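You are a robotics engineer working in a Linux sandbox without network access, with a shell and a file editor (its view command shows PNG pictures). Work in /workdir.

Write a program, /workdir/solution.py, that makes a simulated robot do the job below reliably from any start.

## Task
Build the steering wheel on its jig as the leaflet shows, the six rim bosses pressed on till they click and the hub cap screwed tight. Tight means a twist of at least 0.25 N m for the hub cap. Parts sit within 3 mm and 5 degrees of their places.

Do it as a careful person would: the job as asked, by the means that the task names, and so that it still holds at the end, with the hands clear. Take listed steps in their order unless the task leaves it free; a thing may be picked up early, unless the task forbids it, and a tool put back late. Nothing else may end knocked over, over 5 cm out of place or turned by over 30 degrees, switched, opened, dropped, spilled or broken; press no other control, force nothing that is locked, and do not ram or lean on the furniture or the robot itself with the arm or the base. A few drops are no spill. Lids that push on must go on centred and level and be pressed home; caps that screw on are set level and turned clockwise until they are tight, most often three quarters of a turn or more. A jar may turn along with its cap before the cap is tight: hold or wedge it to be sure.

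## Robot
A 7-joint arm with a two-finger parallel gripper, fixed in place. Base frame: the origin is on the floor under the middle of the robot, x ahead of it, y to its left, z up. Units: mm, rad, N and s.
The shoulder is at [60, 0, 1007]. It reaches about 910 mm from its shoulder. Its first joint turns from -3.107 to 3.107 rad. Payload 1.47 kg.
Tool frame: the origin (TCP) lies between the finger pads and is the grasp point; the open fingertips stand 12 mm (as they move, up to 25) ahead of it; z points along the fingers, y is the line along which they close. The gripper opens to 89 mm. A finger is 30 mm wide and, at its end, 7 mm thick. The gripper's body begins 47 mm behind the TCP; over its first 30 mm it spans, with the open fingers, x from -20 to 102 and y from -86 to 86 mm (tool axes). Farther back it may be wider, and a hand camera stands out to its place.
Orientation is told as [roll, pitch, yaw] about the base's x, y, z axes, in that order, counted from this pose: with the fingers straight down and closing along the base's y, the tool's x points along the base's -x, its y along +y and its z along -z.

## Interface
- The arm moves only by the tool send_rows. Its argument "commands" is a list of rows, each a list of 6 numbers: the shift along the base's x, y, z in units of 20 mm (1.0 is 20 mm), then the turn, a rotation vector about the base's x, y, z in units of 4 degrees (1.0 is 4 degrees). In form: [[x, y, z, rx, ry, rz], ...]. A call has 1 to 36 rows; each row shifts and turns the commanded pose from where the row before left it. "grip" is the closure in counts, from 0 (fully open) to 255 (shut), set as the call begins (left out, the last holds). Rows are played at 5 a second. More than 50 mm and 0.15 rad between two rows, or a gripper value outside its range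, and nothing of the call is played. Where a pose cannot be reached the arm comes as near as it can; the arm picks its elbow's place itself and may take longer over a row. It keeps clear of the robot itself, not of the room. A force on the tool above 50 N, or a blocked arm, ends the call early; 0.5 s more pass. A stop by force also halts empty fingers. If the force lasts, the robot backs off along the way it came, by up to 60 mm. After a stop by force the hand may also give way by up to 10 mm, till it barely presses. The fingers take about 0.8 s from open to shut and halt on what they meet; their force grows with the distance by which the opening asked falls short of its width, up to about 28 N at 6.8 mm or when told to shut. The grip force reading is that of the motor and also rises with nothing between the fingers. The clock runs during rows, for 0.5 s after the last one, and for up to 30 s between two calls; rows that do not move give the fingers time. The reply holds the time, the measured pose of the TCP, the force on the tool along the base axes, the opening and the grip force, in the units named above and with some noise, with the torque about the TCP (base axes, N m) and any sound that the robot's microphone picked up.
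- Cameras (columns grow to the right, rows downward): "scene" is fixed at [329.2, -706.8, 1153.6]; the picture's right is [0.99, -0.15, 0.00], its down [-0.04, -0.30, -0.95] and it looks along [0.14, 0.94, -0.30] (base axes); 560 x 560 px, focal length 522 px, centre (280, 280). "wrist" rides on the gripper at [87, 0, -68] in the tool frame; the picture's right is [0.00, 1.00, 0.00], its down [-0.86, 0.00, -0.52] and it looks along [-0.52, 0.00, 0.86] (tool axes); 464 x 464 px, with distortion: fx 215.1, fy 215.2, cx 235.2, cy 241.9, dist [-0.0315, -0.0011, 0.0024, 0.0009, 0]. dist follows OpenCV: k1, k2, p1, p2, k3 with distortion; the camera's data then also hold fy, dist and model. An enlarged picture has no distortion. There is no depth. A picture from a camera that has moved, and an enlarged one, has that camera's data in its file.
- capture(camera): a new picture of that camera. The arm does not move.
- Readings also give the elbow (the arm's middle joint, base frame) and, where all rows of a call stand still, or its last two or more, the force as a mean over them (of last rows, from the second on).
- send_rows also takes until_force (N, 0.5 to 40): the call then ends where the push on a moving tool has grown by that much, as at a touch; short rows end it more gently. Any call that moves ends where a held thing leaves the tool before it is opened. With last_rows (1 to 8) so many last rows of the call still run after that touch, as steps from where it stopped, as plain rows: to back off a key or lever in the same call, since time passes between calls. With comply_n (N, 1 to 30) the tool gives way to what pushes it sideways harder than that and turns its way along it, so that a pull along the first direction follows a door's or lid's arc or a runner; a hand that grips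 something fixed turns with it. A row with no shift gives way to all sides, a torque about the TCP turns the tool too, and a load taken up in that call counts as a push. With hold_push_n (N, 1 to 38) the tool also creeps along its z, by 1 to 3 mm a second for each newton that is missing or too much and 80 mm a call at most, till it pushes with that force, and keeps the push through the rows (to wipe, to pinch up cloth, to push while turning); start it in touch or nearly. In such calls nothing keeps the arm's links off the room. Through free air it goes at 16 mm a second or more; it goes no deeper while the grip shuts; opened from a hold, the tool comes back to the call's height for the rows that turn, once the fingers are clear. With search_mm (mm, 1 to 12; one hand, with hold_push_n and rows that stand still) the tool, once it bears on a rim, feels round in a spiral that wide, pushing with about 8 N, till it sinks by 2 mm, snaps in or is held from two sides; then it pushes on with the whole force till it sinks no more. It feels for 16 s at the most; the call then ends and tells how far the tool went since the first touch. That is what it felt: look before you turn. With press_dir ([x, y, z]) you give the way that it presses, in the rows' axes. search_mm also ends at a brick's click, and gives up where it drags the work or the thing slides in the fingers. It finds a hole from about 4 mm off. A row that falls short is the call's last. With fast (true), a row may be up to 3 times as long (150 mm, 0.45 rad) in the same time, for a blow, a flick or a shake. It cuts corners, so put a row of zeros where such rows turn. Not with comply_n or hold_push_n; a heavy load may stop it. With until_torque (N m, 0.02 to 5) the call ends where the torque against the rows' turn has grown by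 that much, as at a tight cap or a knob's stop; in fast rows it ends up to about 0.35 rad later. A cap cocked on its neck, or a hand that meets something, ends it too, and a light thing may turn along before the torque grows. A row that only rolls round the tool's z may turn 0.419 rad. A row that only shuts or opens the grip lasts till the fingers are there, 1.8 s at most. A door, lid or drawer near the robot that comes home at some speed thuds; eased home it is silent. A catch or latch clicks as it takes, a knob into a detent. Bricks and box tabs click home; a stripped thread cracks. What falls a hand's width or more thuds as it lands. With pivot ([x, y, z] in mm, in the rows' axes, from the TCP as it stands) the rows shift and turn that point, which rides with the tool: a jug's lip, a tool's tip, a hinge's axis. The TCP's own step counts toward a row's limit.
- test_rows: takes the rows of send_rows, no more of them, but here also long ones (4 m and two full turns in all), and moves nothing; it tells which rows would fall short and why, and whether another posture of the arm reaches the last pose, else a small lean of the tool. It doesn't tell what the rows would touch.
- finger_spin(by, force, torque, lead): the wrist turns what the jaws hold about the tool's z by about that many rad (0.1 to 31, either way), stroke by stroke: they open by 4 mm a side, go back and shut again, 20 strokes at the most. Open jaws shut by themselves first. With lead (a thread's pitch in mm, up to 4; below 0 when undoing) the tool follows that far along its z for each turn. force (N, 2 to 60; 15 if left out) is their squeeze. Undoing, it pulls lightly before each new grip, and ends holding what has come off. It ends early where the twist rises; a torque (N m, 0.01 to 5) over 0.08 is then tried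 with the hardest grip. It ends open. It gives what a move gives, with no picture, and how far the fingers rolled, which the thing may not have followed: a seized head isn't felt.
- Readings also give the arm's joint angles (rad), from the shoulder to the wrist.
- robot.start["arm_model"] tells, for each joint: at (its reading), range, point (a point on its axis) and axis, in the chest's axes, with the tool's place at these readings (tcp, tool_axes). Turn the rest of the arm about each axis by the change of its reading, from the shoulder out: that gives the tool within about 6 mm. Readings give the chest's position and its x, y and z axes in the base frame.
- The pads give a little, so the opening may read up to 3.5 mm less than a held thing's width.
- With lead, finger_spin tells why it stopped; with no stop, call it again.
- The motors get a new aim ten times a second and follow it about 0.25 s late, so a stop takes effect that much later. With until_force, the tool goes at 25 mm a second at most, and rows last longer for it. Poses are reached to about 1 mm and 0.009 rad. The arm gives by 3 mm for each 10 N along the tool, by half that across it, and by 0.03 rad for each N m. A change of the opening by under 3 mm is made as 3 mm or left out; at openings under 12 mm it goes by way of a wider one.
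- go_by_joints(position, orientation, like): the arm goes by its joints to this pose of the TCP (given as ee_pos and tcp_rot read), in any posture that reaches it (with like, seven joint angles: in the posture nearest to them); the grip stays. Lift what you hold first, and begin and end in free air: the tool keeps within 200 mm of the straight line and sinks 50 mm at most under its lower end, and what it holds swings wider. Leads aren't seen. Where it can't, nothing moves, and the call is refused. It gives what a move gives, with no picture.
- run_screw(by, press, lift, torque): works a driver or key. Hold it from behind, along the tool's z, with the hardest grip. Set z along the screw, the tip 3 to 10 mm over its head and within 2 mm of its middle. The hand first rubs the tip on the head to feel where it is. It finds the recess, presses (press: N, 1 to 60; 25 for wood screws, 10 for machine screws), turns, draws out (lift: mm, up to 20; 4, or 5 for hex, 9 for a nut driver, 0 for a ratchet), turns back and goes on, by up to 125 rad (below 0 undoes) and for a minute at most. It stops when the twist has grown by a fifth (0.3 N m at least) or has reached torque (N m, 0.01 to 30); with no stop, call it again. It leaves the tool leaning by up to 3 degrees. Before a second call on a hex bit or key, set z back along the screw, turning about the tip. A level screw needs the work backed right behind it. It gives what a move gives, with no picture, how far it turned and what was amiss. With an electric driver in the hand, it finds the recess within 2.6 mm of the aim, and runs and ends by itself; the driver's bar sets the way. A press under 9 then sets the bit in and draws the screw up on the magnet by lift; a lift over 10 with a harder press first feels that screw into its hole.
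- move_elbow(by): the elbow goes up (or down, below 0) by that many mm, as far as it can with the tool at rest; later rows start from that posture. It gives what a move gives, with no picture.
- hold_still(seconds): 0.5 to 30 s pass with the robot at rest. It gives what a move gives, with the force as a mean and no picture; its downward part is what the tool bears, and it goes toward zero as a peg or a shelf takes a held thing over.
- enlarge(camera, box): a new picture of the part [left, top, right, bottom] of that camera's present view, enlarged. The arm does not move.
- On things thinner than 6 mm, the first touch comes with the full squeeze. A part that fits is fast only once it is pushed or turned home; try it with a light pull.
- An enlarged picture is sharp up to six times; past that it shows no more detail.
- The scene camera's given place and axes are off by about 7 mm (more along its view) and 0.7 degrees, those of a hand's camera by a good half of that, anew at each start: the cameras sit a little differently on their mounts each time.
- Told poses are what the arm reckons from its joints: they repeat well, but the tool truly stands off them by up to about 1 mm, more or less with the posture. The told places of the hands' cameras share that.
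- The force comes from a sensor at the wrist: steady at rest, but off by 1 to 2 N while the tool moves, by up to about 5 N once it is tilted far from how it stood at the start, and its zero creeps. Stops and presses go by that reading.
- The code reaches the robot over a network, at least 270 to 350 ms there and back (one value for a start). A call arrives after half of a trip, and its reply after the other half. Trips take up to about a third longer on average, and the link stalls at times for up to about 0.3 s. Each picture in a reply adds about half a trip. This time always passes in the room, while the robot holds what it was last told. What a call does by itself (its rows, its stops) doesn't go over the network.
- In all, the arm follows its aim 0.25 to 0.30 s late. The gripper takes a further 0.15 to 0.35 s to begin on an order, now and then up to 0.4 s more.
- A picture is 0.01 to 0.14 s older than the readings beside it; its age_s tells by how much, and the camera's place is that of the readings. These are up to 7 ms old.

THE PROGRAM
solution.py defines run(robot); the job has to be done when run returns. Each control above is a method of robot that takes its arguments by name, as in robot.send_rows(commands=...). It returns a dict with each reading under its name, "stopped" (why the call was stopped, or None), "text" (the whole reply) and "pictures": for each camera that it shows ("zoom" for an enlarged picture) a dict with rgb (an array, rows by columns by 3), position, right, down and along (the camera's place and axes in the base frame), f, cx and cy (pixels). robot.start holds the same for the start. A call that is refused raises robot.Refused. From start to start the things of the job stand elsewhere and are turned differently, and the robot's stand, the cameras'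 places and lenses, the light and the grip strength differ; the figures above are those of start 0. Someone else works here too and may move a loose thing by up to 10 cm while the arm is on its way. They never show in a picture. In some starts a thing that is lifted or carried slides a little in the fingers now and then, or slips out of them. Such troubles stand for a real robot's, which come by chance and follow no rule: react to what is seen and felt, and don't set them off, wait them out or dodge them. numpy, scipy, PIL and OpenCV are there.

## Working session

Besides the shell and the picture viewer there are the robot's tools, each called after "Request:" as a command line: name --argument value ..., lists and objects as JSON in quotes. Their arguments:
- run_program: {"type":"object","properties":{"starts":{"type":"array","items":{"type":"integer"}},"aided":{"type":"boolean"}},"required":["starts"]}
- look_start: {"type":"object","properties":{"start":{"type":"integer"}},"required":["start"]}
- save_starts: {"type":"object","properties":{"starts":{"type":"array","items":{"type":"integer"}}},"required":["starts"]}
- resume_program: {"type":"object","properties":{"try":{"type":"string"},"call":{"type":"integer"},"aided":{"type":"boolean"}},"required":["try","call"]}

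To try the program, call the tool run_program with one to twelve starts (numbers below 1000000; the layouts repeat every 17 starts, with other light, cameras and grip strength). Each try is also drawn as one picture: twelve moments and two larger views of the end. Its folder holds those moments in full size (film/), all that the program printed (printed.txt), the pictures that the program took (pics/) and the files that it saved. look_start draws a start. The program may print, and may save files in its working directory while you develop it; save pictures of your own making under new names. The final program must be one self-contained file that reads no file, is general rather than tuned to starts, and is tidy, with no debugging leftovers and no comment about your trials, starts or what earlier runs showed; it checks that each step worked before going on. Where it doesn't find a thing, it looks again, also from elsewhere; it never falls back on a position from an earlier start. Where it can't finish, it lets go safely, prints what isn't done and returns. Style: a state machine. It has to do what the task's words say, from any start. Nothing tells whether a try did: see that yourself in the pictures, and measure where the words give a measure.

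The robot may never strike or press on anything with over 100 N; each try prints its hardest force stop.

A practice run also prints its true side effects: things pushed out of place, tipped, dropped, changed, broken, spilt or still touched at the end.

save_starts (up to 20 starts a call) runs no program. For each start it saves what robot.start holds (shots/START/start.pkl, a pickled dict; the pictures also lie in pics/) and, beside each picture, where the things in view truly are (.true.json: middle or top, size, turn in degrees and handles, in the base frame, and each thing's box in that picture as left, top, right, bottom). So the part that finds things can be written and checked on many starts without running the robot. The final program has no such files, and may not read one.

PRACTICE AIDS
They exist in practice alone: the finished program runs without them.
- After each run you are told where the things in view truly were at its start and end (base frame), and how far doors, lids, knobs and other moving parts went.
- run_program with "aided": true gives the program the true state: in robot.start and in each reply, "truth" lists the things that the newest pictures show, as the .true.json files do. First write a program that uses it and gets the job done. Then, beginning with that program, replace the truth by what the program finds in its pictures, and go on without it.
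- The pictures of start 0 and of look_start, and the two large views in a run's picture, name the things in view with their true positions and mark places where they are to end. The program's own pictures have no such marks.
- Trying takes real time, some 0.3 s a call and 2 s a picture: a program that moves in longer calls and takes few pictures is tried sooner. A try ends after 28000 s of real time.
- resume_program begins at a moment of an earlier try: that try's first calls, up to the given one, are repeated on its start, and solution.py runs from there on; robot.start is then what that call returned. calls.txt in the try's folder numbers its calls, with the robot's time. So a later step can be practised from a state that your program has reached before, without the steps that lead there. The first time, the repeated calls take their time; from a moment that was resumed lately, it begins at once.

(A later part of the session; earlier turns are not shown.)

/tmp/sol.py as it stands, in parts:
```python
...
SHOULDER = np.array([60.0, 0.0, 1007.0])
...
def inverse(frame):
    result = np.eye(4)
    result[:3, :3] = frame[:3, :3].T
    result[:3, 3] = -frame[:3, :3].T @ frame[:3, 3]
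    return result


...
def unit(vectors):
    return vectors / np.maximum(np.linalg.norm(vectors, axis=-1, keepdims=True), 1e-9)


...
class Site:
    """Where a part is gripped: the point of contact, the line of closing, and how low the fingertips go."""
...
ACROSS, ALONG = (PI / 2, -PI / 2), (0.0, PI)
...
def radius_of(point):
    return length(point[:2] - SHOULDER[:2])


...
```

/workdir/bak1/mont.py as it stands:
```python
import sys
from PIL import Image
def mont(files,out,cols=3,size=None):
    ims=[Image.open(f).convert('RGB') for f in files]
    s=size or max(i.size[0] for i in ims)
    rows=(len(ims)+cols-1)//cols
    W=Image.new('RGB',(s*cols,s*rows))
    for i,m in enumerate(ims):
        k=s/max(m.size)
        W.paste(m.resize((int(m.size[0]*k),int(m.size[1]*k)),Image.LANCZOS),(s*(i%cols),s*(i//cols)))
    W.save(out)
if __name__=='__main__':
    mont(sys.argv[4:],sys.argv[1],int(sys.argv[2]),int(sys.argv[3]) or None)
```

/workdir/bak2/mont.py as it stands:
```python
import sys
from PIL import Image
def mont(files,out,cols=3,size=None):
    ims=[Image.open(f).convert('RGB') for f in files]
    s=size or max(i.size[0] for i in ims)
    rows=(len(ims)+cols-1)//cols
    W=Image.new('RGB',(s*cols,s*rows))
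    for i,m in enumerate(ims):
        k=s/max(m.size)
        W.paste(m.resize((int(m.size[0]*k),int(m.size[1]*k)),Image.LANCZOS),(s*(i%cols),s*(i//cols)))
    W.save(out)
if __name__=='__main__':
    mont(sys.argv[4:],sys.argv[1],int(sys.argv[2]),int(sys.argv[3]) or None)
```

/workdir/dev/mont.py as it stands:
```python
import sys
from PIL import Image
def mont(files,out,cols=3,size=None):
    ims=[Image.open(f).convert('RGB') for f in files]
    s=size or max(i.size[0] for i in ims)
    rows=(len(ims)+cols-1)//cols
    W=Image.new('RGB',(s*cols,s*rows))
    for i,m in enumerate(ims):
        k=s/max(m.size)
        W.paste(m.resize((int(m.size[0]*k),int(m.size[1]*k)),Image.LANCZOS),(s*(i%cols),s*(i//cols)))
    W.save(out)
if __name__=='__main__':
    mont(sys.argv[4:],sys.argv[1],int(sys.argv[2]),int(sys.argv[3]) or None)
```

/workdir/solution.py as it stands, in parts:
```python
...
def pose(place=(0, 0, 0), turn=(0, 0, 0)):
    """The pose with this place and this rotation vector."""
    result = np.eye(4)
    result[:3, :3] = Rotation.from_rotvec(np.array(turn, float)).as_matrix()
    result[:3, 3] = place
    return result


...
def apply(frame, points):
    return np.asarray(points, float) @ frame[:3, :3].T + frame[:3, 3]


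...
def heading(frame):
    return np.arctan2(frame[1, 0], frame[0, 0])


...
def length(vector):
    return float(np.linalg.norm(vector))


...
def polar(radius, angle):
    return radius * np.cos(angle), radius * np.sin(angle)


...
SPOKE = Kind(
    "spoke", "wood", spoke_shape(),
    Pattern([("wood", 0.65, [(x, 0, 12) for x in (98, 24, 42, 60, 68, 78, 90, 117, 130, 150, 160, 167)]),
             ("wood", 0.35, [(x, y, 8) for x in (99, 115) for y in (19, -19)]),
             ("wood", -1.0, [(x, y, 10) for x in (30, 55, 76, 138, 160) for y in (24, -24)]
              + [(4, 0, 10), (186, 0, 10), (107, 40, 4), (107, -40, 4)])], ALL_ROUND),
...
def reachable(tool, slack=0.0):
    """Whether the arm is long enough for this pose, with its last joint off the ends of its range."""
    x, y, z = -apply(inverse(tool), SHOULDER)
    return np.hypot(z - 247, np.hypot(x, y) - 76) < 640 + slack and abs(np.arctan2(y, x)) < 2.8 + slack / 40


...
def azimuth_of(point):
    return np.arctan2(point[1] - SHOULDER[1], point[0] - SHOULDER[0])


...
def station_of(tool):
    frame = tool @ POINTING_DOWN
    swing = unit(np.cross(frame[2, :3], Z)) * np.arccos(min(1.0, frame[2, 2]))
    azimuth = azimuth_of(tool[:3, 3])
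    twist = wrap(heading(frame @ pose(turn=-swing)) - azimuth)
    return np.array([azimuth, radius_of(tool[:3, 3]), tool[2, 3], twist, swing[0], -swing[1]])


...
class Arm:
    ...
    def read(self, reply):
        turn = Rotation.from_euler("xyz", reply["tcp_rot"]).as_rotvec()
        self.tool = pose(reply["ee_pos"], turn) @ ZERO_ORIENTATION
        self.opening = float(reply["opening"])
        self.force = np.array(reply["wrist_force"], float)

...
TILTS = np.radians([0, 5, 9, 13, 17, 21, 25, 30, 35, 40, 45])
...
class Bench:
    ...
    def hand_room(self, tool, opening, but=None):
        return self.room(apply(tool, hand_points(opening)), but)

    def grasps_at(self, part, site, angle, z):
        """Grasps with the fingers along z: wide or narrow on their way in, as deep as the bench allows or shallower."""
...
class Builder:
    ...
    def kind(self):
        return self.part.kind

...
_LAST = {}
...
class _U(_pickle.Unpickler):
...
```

```bash
cd /workdir/dev; cat > ck.py <<'E'
import sys, glob, os
os.chdir('/tmp')
exec(open('/workdir/solution.py').read())
def load(pattern):
    f = sorted(glob.glob('/workdir/runs/' + pattern))[-1]
    import gzip
    _LAST["robot"] = None
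    d = _U(gzip.open(f)).load()
    if not isinstance(d[0], dict):
        for v in d[1]:
            v.smooth = cv2.GaussianBlur(v.rgb.astype(np.float32), (0, 0), 0.9)
        return d
    b = Builder.__new__(Builder); b.__dict__.update(d[0]); return b
print = _print0
E
cat > /tmp/t.py <<'E'
exec(open('/workdir/dev/ck.py').read())
b = load('021_start10/ck*_choose.pk'); B = b.bench
p = [p for p in B.loose if p.kind is SPOKE][0]
print(p.middle, np.degrees(heading(p.pose)), B.leaflet[:3,3], np.degrees(heading(B.leaflet)), np.degrees(azimuth_of(p.middle)))
for q in B.loose:
    if length(q.middle-p.middle)<250: print(q.kind.name, q.middle)
for site in SPOKE.sites:
  for tilt in TILTS[1:]:
    for dw in np.radians([-45,-30,-15,0,15,30,45]):
        way = azimuth_of(apply(p.pose, site.point)) + dw
        z = np.array([*polar(np.sin(tilt), way), -np.cos(tilt)])
        for a in site.angles:
            for g in list(B.grasps_at(p, site, a, z))[:1]:
                if reachable(g.tool): print(site.point[0], round(np.degrees(tilt)), round(np.degrees(dw)), 'tw %.1f'%station_of(g.tool)[3], 'roll %.0f'%np.degrees(np.arcsin(g.tool[2,1])), reachable(g.hover,2), [round(B.hand_room(g.tool@pose(-Z*k), g.opening, p)) for k in (0,25,45)], round(B.hand_room(g.hover, 89, p)))
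E
python /tmp/t.py | head -60; cd ../runs; python ../dev/mont.py /tmp/m.jpg 2 560 ../shots/10/pics/000_scene.png 021_start10/pics/$(ls 021_start10/pics | grep png | sed -n 8p)
```

```text
[604.9  611.48 753.07] 158.02560109066224 [738.18 213.35 740.07] 4.231640479776339 48.29487085271607
spoke [604.9  611.48 753.07]
```

View /tmp/m.jpg

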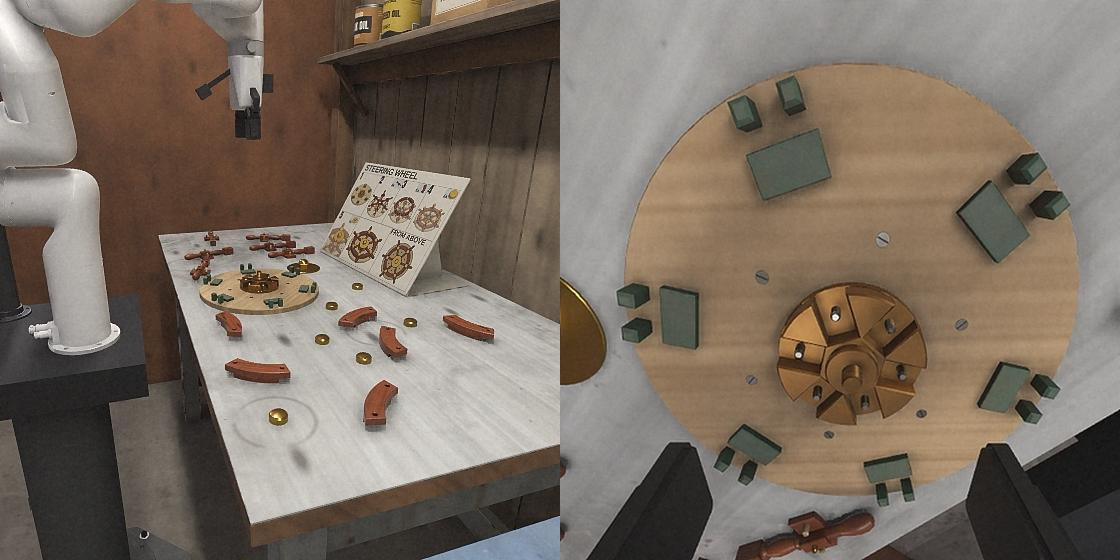

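```bash
cd /workdir/dev; cat > /tmp/t.py <<'E'
exec(open('/workdir/dev/ck.py').read())
b = load('021_start10/ck*_choose.pk'); B = b.bench
p = [p for p in B.loose if p.kind is SPOKE][0]
for site in SPOKE.sites[2:]+[Site((160,0,10.1),ACROSS,18.0,3.0,floor=0.6)]:
  print(radius_of(apply(p.pose, site.point)))
  for tilt in TILTS[3:]:
    row=[]
    for dw in np.radians(range(-80,81,20)):
        way = azimuth_of(apply(p.pose, site.point)) + dw
        z = np.array([*polar(np.sin(tilt), way), -np.cos(tilt)])
        gs=[g for a in site.angles for g in B.grasps_at(p, site, a, z)]
        tool=np.eye(4); y=unit(np.cross(z,p.pose[:3,0])); best=-99
        for sg in (1,-1):
            tool[:3,:3]=np.c_[np.cross(sg*y,z),sg*y,z]; tool[:3,3]=apply(p.pose,site.point)-z*22
            x_,y_,z_=-apply(inverse(tool),SHOULDER); best=max(best,640-np.hypot(z_-247,np.hypot(x_,y_)-76))
        row.append('%4.0f r%3.0f %s'%(best,np.degrees(np.arcsin(y[2])),'G' if any(reachable(g.tool) for g in gs) else ' '))
    print(round(np.degrees(tilt)),'|'.join(row))
E
python /tmp/t.py
```

```text
801.0335279078088
13  -77 r -1  | -57 r  3  | -41 r  7  | -30 r 11  | -27 r 13  | -30 r 13  | -41 r 12  | -57 r  9  | -77 r  6  
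17  -75 r -2  | -49 r  4  | -28 r 10  | -15 r 14  | -10 r 16  | -15 r 17  | -28 r 16  | -49 r 12  | -75 r  8  
21  -74 r -2  | -42 r  5  | -17 r 12  |  -0 r 17  |   5 r 20  |  -0 r 21  | -17 r 19  | -42 r 15  | -74 r  9  
25  -73 r -3  | -36 r  7  |  -6 r 15  |  13 r 21  |  20 r 24  |  13 r 25  |  -6 r 23  | -36 r 18  | -73 r 11  
30  -73 r -3  | -29 r  8  |   6 r 18  |  29 r 25  |  36 r 29  |  29 r 30  |   6 r 28  | -29 r 22  | -73 r 14  
35  -74 r -4  | -23 r 10  |  17 r 22  |  42 r 30  |  50 r 34  |  42 r 35  |  17 r 33  | -23 r 27  | -74 r 17  
40  -75 r -5  | -19 r 12  |  26 r 25  |  53 r 34  |  61 r 39  |  53 r 40  |  26 r 37  | -19 r 31  | -75 r 20  
45  -77 r -6  | -15 r 14  |  34 r 29  |  62 r 39  |  70 r 44  |  62 r 45  |  34 r 42  | -15 r 36  | -77 r 23  
799.6906520905977
13  -75 r -1  | -56 r  3  | -39 r  7  | -29 r 11  | -25 r 13  | -29 r 13  | -39 r 12  | -56 r  9  | -75 r  6  
17  -74 r -2  | -48 r  4  | -27 r 10  | -13 r 14  |  -9 r 16  | -13 r 17  | -27 r 16  | -48 r 12  | -74 r  7  
21  -73 r -2  | -41 r  6  | -15 r 12  |   1 r 17  |   7 r 20  |   1 r 21  | -15 r 19  | -41 r 15  | -73 r  9  
25  -72 r -3  | -35 r  7  |  -5 r 15  |  15 r 21  |  21 r 24  |  15 r 25  |  -5 r 23  | -35 r 18  | -72 r 11  
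30  -72 r -3  | -28 r  8  |   8 r 18  |  30 r 25  |  37 r 29  |  30 r 30  |   8 r 28  | -28 r 22  | -72 r 14  
35  -73 r -4  | -22 r 10  |  18 r 22  |  43 r 30  |  51 r 34  |  43 r 35  |  18 r 32  | -22 r 27  | -73 r 17  
40  -74 r -5  | -17 r 12  |  28 r 25  |  54 r 34  |  63 r 39  |  54 r 40  |  28 r 37  | -17 r 31  | -74 r 20  
45  -76 r -5  | -14 r 14  |  35 r 30  |  63 r 39  |  71 r 44  |  63 r 45  |  35 r 42  | -14 r 35  | -76 r 23  
```

```bash
cd /workdir/dev; wc -l p*.py; cat p0_head.py p1_shape.py p2_models.py
```

```text
   88 p0_head.py
  144 p1_shape.py
  157 p2_models.py
  232 p3_view.py
  137 p4_kinds.py
  154 p5_arm.py
  275 p6_plan.py
  480 p7_machine.py
  188 p9_debug.py
 1855 total
"""Builds the ship's steering wheel on its jig: spokes, rim segments, rim bosses, hub cap.

Every thing is described by a small 3D model whose edges are fitted to the hand camera's pictures.
A state machine takes one part at a time from the bench to its seat and checks each step.
Units are mm, rad, N and s; poses are 4 x 4 matrices in the base frame.
"""
from dataclasses import dataclass, field
from enum import Enum, auto
from functools import cached_property, lru_cache
from itertools import islice, product

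import cv2
import numpy as np
from scipy.spatial import ConvexHull
from scipy.spatial.transform import Rotation

PI = np.pi
SIXTH = PI / 3
X, Y, Z = np.eye(3)

BENCH_GUESS = 740.0     # a workbench's height, for the first look only; it is then felt
PLATE_TOP = 12.0        # the jig's plate over the bench
SHOULDER = np.array([60.0, 0.0, 1007.0])


# ---------------------------------------------------------------- poses

def pose(place=(0, 0, 0), turn=(0, 0, 0)):
    """The pose with this place and this rotation vector."""
    result = np.eye(4)
    result[:3, :3] = Rotation.from_rotvec(np.array(turn, float)).as_matrix()
    result[:3, 3] = place
    return result


def yawed(angle):
    return pose(turn=Z * angle)


def shifted(frame, shift):
    """The frame moved along the base's axes."""
    return pose(shift) @ frame


def turned_about(point, turn):
    return pose(point, turn) @ pose(-point)


def inverse(frame):
    result = np.eye(4)
    result[:3, :3] = frame[:3, :3].T
    result[:3, 3] = -frame[:3, :3].T @ frame[:3, 3]
    return result


def apply(frame, points):
    return np.asarray(points, float) @ frame[:3, :3].T + frame[:3, 3]


def turn_between(start, end):
    """The rotation vector, in base axes, that turns one frame into the other."""
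    return Rotation.from_matrix(end[:3, :3] @ start[:3, :3].T).as_rotvec()


def heading(frame):
    return np.arctan2(frame[1, 0], frame[0, 0])


def lean(frame):
    """The angle between the frame's z and the vertical line."""
    return np.arccos(min(1.0, abs(frame[2, 2])))


def wrap(angle, period=2 * PI):
    return (angle + period / 2) % period - period / 2


def unit(vectors):
    return vectors / np.maximum(np.linalg.norm(vectors, axis=-1, keepdims=True), 1e-9)


def length(vector):
    return float(np.linalg.norm(vector))


def padded(points, margin):
    """The points, each also moved by the margin to four sides."""
    return np.vstack([points + margin * way for way in (X, -X, Y, -Y)])
# ---------------------------------------------------------------- models

class Shape:
    """A rigid thing: points along its edges, its turned surfaces, and convex solids that fill it."""

    PLANES = 16

    def __init__(self, step=2.0):
        self.step = step
        self.edges = np.zeros((0, 6))
        self.turned = np.zeros((0, 8))
        self.planes = np.zeros((0, self.PLANES, 4))
        self.spheres = np.zeros((0, 4))
        self.corners = []

    def count(self, distance):
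        return max(1, int(round(distance / self.step)))

    def line(self, *points):
        for start, end in zip(np.array(points[:-1], float), np.array(points[1:], float)):
            n = self.count(length(end - start))
            along = start + np.outer((np.arange(n) + 0.5) / n, end - start)
            self.edges = np.vstack([self.edges, np.c_[along, np.tile(unit(end - start), (n, 1))]])

    def arc(self, centre, radius, start=0.0, end=2 * PI):
        n = max(self.count(radius * (end - start)), int(2.5 * (end - start)))
        angle = start + (np.arange(n) + 0.5) / n * (end - start)
        outward = np.c_[np.cos(angle), np.sin(angle), np.zeros(n)]
        self.edges = np.vstack([self.edges, np.c_[centre + radius * outward, np.cross(Z, outward)]])

    def solid(self, corners):
        corners = np.array(corners, float)
        planes = ConvexHull(corners).equations
        planes = planes[np.unique(np.round(planes, 3) + 0.0, axis=0, return_index=True)[1]]
        middle = corners.mean(0)
        self.planes = np.vstack([self.planes, np.resize(planes, (1, self.PLANES, 4))])
        self.spheres = np.vstack([self.spheres, [*middle, np.linalg.norm(corners - middle, axis=1).max()]])
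        self.corners.append(corners)

    def prism(self, outline, bottom, top, edges=True):
        self.solid([(x, y, z) for x, y in outline for z in (bottom, top)])
        if edges:
            for z in (bottom, top):
                self.line(*[(x, y, z) for x, y in [*outline, outline[0]]])
            for x, y in outline:
                self.line((x, y, bottom), (x, y, top))

    def box(self, xs, ys, zs, edges=True):
        self.prism([(xs[0], ys[0]), (xs[1], ys[0]), (xs[1], ys[1]), (xs[0], ys[1])], *zs, edges)

    def lathe(self, origin, axis, profile, edges=True):
        """A turned body; the profile lists (distance along the axis, radius)."""
        angle = np.arange(14) * 2 * PI / 14
        circle = np.outer(np.cos(angle), Y) + np.outer(np.sin(angle), np.cross(axis, Y))
        for (t0, r0), (t1, r1) in zip(profile[:-1], profile[1:]):
            self.solid(np.vstack([origin + axis * t0 + circle * r0, origin + axis * t1 + circle * r1]))
            if edges:
                n = self.count(t1 - t0)
                part = (np.arange(n) + 0.5) / n
                rows = np.c_[origin + np.outer(t0 + part * (t1 - t0), axis), np.tile(axis, (n, 1)),
                             r0 + part * (r1 - r0), np.full(n, (r1 - r0) / (t1 - t0))]
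                self.turned = np.vstack([self.turned, rows])

    def peg(self, place, radius, bottom, top):
        """An upright pin with a tapered tip."""
        origin = np.array([*place, 0.0])
        self.lathe(origin, Z, [(bottom, radius), (top - 1.8, radius), (top, 1.8)])
        self.arc(origin + Z * bottom, radius)
        self.arc(origin + Z * top, 1.8)

    def add(self, other, frame):
        """Takes over another shape, placed at this frame."""
        rotation = frame[:3, :3].T
        edges, turned = other.edges.copy(), other.turned.copy()
        planes, spheres = other.planes.copy(), other.spheres.copy()
        for rows in (edges, turned):
            rows[:, :3], rows[:, 3:6] = apply(frame, rows[:, :3]), rows[:, 3:6] @ rotation
        planes[..., :3] = planes[..., :3] @ rotation
        planes[..., 3] -= planes[..., :3] @ frame[:3, 3]
        spheres[:, :3] = apply(frame, spheres[:, :3])
        self.edges, self.turned = np.vstack([self.edges, edges]), np.vstack([self.turned, turned])
        self.planes, self.spheres = np.vstack([self.planes, planes]), np.vstack([self.spheres, spheres])
        self.corners += [apply(frame, corners) for corners in other.corners]

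    def outline(self, eye):
        """Edge points and their directions as seen from the eye, and which of them exist from there."""
        centre, axis, radius, slope = self.turned[:, :3], self.turned[:, 3:6], self.turned[:, 6:7], self.turned[:, 7:]
        height = ((eye - centre) * axis).sum(1, keepdims=True)
        across = eye - centre - height * axis
        cos = (radius + slope * height) / np.maximum(np.linalg.norm(across, axis=1, keepdims=True), 1e-6)
        sin = np.sqrt(np.clip(1 - cos ** 2, 0, 1))
        points, tangents = [self.edges[:, :3]], [self.edges[:, 3:]]
        for side in (1, -1):
            outward = cos * unit(across) + side * sin * np.cross(axis, unit(across))
            points.append(centre + radius * outward)
            tangents.append(unit(axis + slope * outward))
        exists = np.r_[np.ones(len(self.edges), bool), np.tile(abs(cos[:, 0]) < 0.95, 2)]
        return np.vstack(points), np.vstack(tangents), exists

    def hides(self, points, eye, grow):
        """Which points have this shape, grown by so many mm, between them and the eye."""
        rays = eye - points
        offset = self.spheres[None, :, :3] - points[:, None]
        along = np.maximum(np.einsum("nsk,nk->ns", offset, unit(rays)), 0)
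        point, solid = np.nonzero((offset ** 2).sum(2) - along ** 2 < (self.spheres[:, 3] + 2 * max(grow, 0)) ** 2)
        planes = self.planes[solid]
        outside = np.einsum("mpk,mk->mp", planes[..., :3], points[point]) + planes[..., 3] - grow
        rate = np.einsum("mpk,mk->mp", planes[..., :3], rays[point])
        cross = -outside / np.where(abs(rate) < 1e-9, 1e-9, rate)
        enter = np.where(rate <= -1e-9, cross, 0).max(1, initial=0)
        leave = np.where(rate > -1e-9, cross, 1).min(1, initial=1)
        hidden = np.zeros(len(points), bool)
        hidden[point[enter < leave]] = True
        return hidden

    def clearance(self, points, enough=30.0):
        """How far, at least, the nearest of the points lies outside the shape."""
        apart = np.linalg.norm(points[:, None] - self.spheres[:, :3], axis=2) - self.spheres[:, 3]
        point, solid = np.nonzero(apart < enough)
        planes = self.planes[solid]
        outside = np.einsum("mpk,mk->mp", planes[..., :3], points[point]) + planes[..., 3]
        return float(np.maximum(outside.max(1), apart[point, solid]).min(initial=enough))

    @cached_property
    def skin(self):
        """Points all over the finished shape."""
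        centre, axis, radius = self.turned[:, :3], self.turned[:, 3:6], self.turned[:, 6:7]
        rings = [centre + radius * (np.cos(a) * Y + np.sin(a) * np.cross(axis, Y)) for a in np.arange(12) * PI / 6]
        return np.vstack([self.edges[:, :3], *rings, *self.corners])

    @cached_property
    def hull(self):
        corners = np.vstack(self.corners)
        return corners[ConvexHull(corners).vertices]


def polar(radius, angle):
    return radius * np.cos(angle), radius * np.sin(angle)


def ring(radius, height, count, start=0.0):
    return [(*polar(radius, start + 2 * PI * k / count), height) for k in range(count)]




def spoke_shape():
    """x runs from the wheel's centre along the spoke; z is 0 under it."""
    shape = Shape()
    shape.box((19.9, 47.4), (-9, 9), (0.3, 19.7))
    shape.arc((33, 0, 20), 4.1)
    shape.arc((33, 0, 0), 4.1)
    shape.box((94, 121.7), (-7, 7), (7.8, 19.5))
    for side in (1, -1):
        ends = []
        for radius in (94.2, 121.9):
            angles = sorted(side * np.arcsin(y / radius) for y in (7, 24.9))
            shape.arc(Z * 0.3, radius, *angles)
            shape.arc(Z * 7.8, radius, *angles)
            ends.append((np.sqrt(radius ** 2 - 24.9 ** 2), side * 24.9))
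        shape.line((*ends[0], 0.3), (*ends[1], 0.3), (*ends[1], 7.8), (*ends[0], 7.8), (*ends[0], 0.3))
        shape.prism([(94.2, 0), (121.9, 0), ends[1], ends[0]], 0, 7.8, edges=False)
        shape.peg((106.9, side * 16.45), 2.95, 7.8, 18.1)
    shape.peg((108, 0), 3, 20, 26)
    axis = Z * 10.1
    shape.lathe(axis, X, [(48, 7), (51, 8), (54, 5.9)], edges=False)
    shape.lathe(axis, X, [(54, 5.9), (58, 7.4), (62, 8), (66, 8.2), (72, 7.85), (78, 7), (85, 5.6)])
    shape.lathe(axis, X, [(85, 5.6), (88, 7), (94, 6)], edges=False)
    shape.lathe(axis, X, [(122, 5.8), (136, 5.7), (143, 7.4), (150, 8.7), (158, 9.1), (164, 8.3), (169, 5.8), (172, 2.5)])
    return shape


def segment_shape():
    """The origin is the wheel's centre, and x runs through the segment's middle."""
    shape = Shape()

    def half_angles(gap, inset=0):
        return {radius: SIXTH / 2 - np.arcsin((gap + inset) / radius) for radius in (94 + inset, 122 - inset)}

    upper, lower = half_angles(7.6), half_angles(25.9)
    for halves, z in ((half_angles(7.6, 1), 20), (upper, 19), (upper, 9), (lower, 1.2)):
        for radius, half in halves.items():
            shape.arc(Z * z, radius, -half, half)
        for side in (1, -1):
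            shape.line(*[(*polar(radius, side * half), z) for radius, half in halves.items()])
    cuts = np.linspace(-1, 1, 7)
    for halves, bottom, top in ((upper, 8.5, 19.5), (lower, 0.5, 8.5)):
        for pair in zip(cuts[:-1], cuts[1:]):
            corners = [polar(radius, cut * half) for radius, half in halves.items() for cut in pair]
            shape.prism(corners, bottom, top, edges=False)
        for corner in [polar(radius, side * half) for radius, half in halves.items() for side in (1, -1)]:
            shape.line((*corner, bottom + 0.5), (*corner, top - 0.5))
    for side in (1, -1):
        shape.arc((*polar(108, side * 0.3713), 20), 4.55)
        shape.arc((*polar(108, side * 0.3713), 19), 3.6)
    return shape


def boss_shape():
    shape = Shape(step=1.5)
    shape.lathe(Z * 0, Z, [(0, 13.5), (7.8, 13.5), (10.3, 11.5), (12, 4)])
    for z, radius in ((0, 4.0), (0, 13.5), (7.8, 13.5), (10.3, 11.5)):
        shape.arc(Z * z, radius)
    return shape


def cap_shape():
    shape = Shape()
    shape.lathe(Z * 0, Z, [(0, 46.3), (2.15, 46.3)], edges=False)
    shape.arc(Z * 0, 46.3)
    shape.arc(Z * 2.15, 45.8)
    shape.prism([polar(18, k * SIXTH) for k in range(6)], 3.7, 15.1)
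    shape.line(*[(*polar(16.8, k * SIXTH), 16.15) for k in range(7)])
    shape.arc(Z * 16.15, 13.9)
    shape.lathe(Z * 0, Z, [(17, 13.9), (20, 12.6), (23, 9.5), (25.7, 4)])
    return shape


def hub_shape():
    """The hub as it sits on the jig, with its slots, its pegs and its thread."""
    shape, sector = Shape(step=3.0), Shape(step=2.5)
    shape.lathe(Z * 0, Z, [(PLATE_TOP, 47.1), (17.6, 47.1)], edges=False)
    shape.arc(Z * PLATE_TOP, 47.1)
    shape.prism([polar(20.1, (k + 0.5) * SIXTH) for k in range(6)], 17.6, 30.9, edges=False)
    shape.lathe(Z * 0, Z, [(30.9, 15), (37.5, 15)])
    shape.arc(Z * 37.5, 15)
    shape.lathe(Z * 0, Z, [(37.5, 5.8), (49.9, 5.8), (50.9, 4.9)])
    shape.arc(Z * 50.9, 4.9)
    sector.line((43.55, -10.5, 30.9), (17.4, -10.5, 30.9), (17.4, 10.5, 30.9), (43.55, 10.5, 30.9))
    slot = np.arcsin(10.5 / 44.8)
    sector.arc(Z * 30.9, 44.8, slot, SIXTH - slot)
    wedge = [polar(21, SIXTH / 2)] + [polar(44.8, angle) for angle in (slot, SIXTH / 2, SIXTH - slot)]
    sector.prism(wedge, 17.6, 30.9, edges=False)
    sector.peg((33, 0), 2.9, 17.6, 28.9)
    for k in range(6):
        shape.add(sector, yawed(k * SIXTH))
    return shape


def jig_shape():
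    """The plate with its pads, its posts and the hub; the origin is on the bench, and x runs along a spoke's seat."""
    shape, sector = Shape(step=3.0), Shape(step=2.5)
    shape.lathe(Z * 0, Z, [(0, 141), (PLATE_TOP, 141)], edges=False)
    shape.arc(Z * PLATE_TOP, 141)
    shape.add(HUB, np.eye(4))
    sector.box((98, 118.1), (-18.1, 18.1), (PLATE_TOP, 17.6))
    for side in (1, -1):
        sector.box((126.7, 135.6), (side * 6.8, side * 15), (PLATE_TOP, 27.9))
        sector.box((127.7, 134.6), (side * 7.8, side * 14), (PLATE_TOP, 30.4), edges=False)
    sector.arc((*polar(72.05, SIXTH / 2), PLATE_TOP + 0.2), 3.7)
    for k in range(6):
        shape.add(sector, yawed(k * SIXTH))
    return shape


def on_leaflet(left, up):
    """A point of the leaflet's face; the origin is the middle of its foot, and x runs toward its back."""
    return up * np.sin(0.53), left, up * np.cos(0.53)


def leaflet_shape():
    """The leaning leaflet with the room behind it, where its stand is."""
    shape = Shape(step=8.0)
    face = [on_leaflet(left, up) for left, up in ((216, 0), (216, 305), (-216, 305), (-216, 0))]
    shape.line(*face, face[0])
    shape.solid(face + [(200, left, 0) for left in (216, -216)])
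    return shape


def fingertip(opening):
    """How far the fingertips stand ahead of the TCP."""
    return np.sqrt(55 ** 2 - (opening / 2 - 8.93) ** 2) - 30.04


@lru_cache(maxsize=None)
def hand_shape(opening):
    """The gripper in the tool frame, for an opening in whole mm."""
    shape, tip, half = Shape(step=6.0), fingertip(opening), opening / 2
    for side in (1, -1):
        shape.box((-15, 15), (side * half, side * (half + 6.5)), (tip - 38, tip))
        shape.box((-9.5, 9.5), (side * (half + 6.5), side * (half + 13)), (tip - 38, tip - 7))
    shape.step = 25.0
    for side in (1, -1):
        knuckle = [(x, side * y) for x, y in ((-15, half), (15, half), (19, half + 34), (-19, half + 34))]
        shape.prism(knuckle, tip - 56, tip - 38)
        shape.box((-20, 20), (side * half, side * (half + 42)), (-77, tip - 56))
    shape.box((-38, 38), (-62, 62), (-190, -62))
    return shape


@lru_cache(maxsize=None)
def hand_points(opening):
    """Points on the gripper, its camera and the box on its back."""
    fittings = Shape(step=20.0)
    fittings.box((55, 104), (-30, 30), (-105, -47))
    fittings.box((-80, -38), (-30, 30), (-175, -115))
    return np.vstack([hand_shape(opening).skin, fittings.skin])


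HUB = hub_shape()
JIG, LEAFLET = jig_shape(), leaflet_shape()
```

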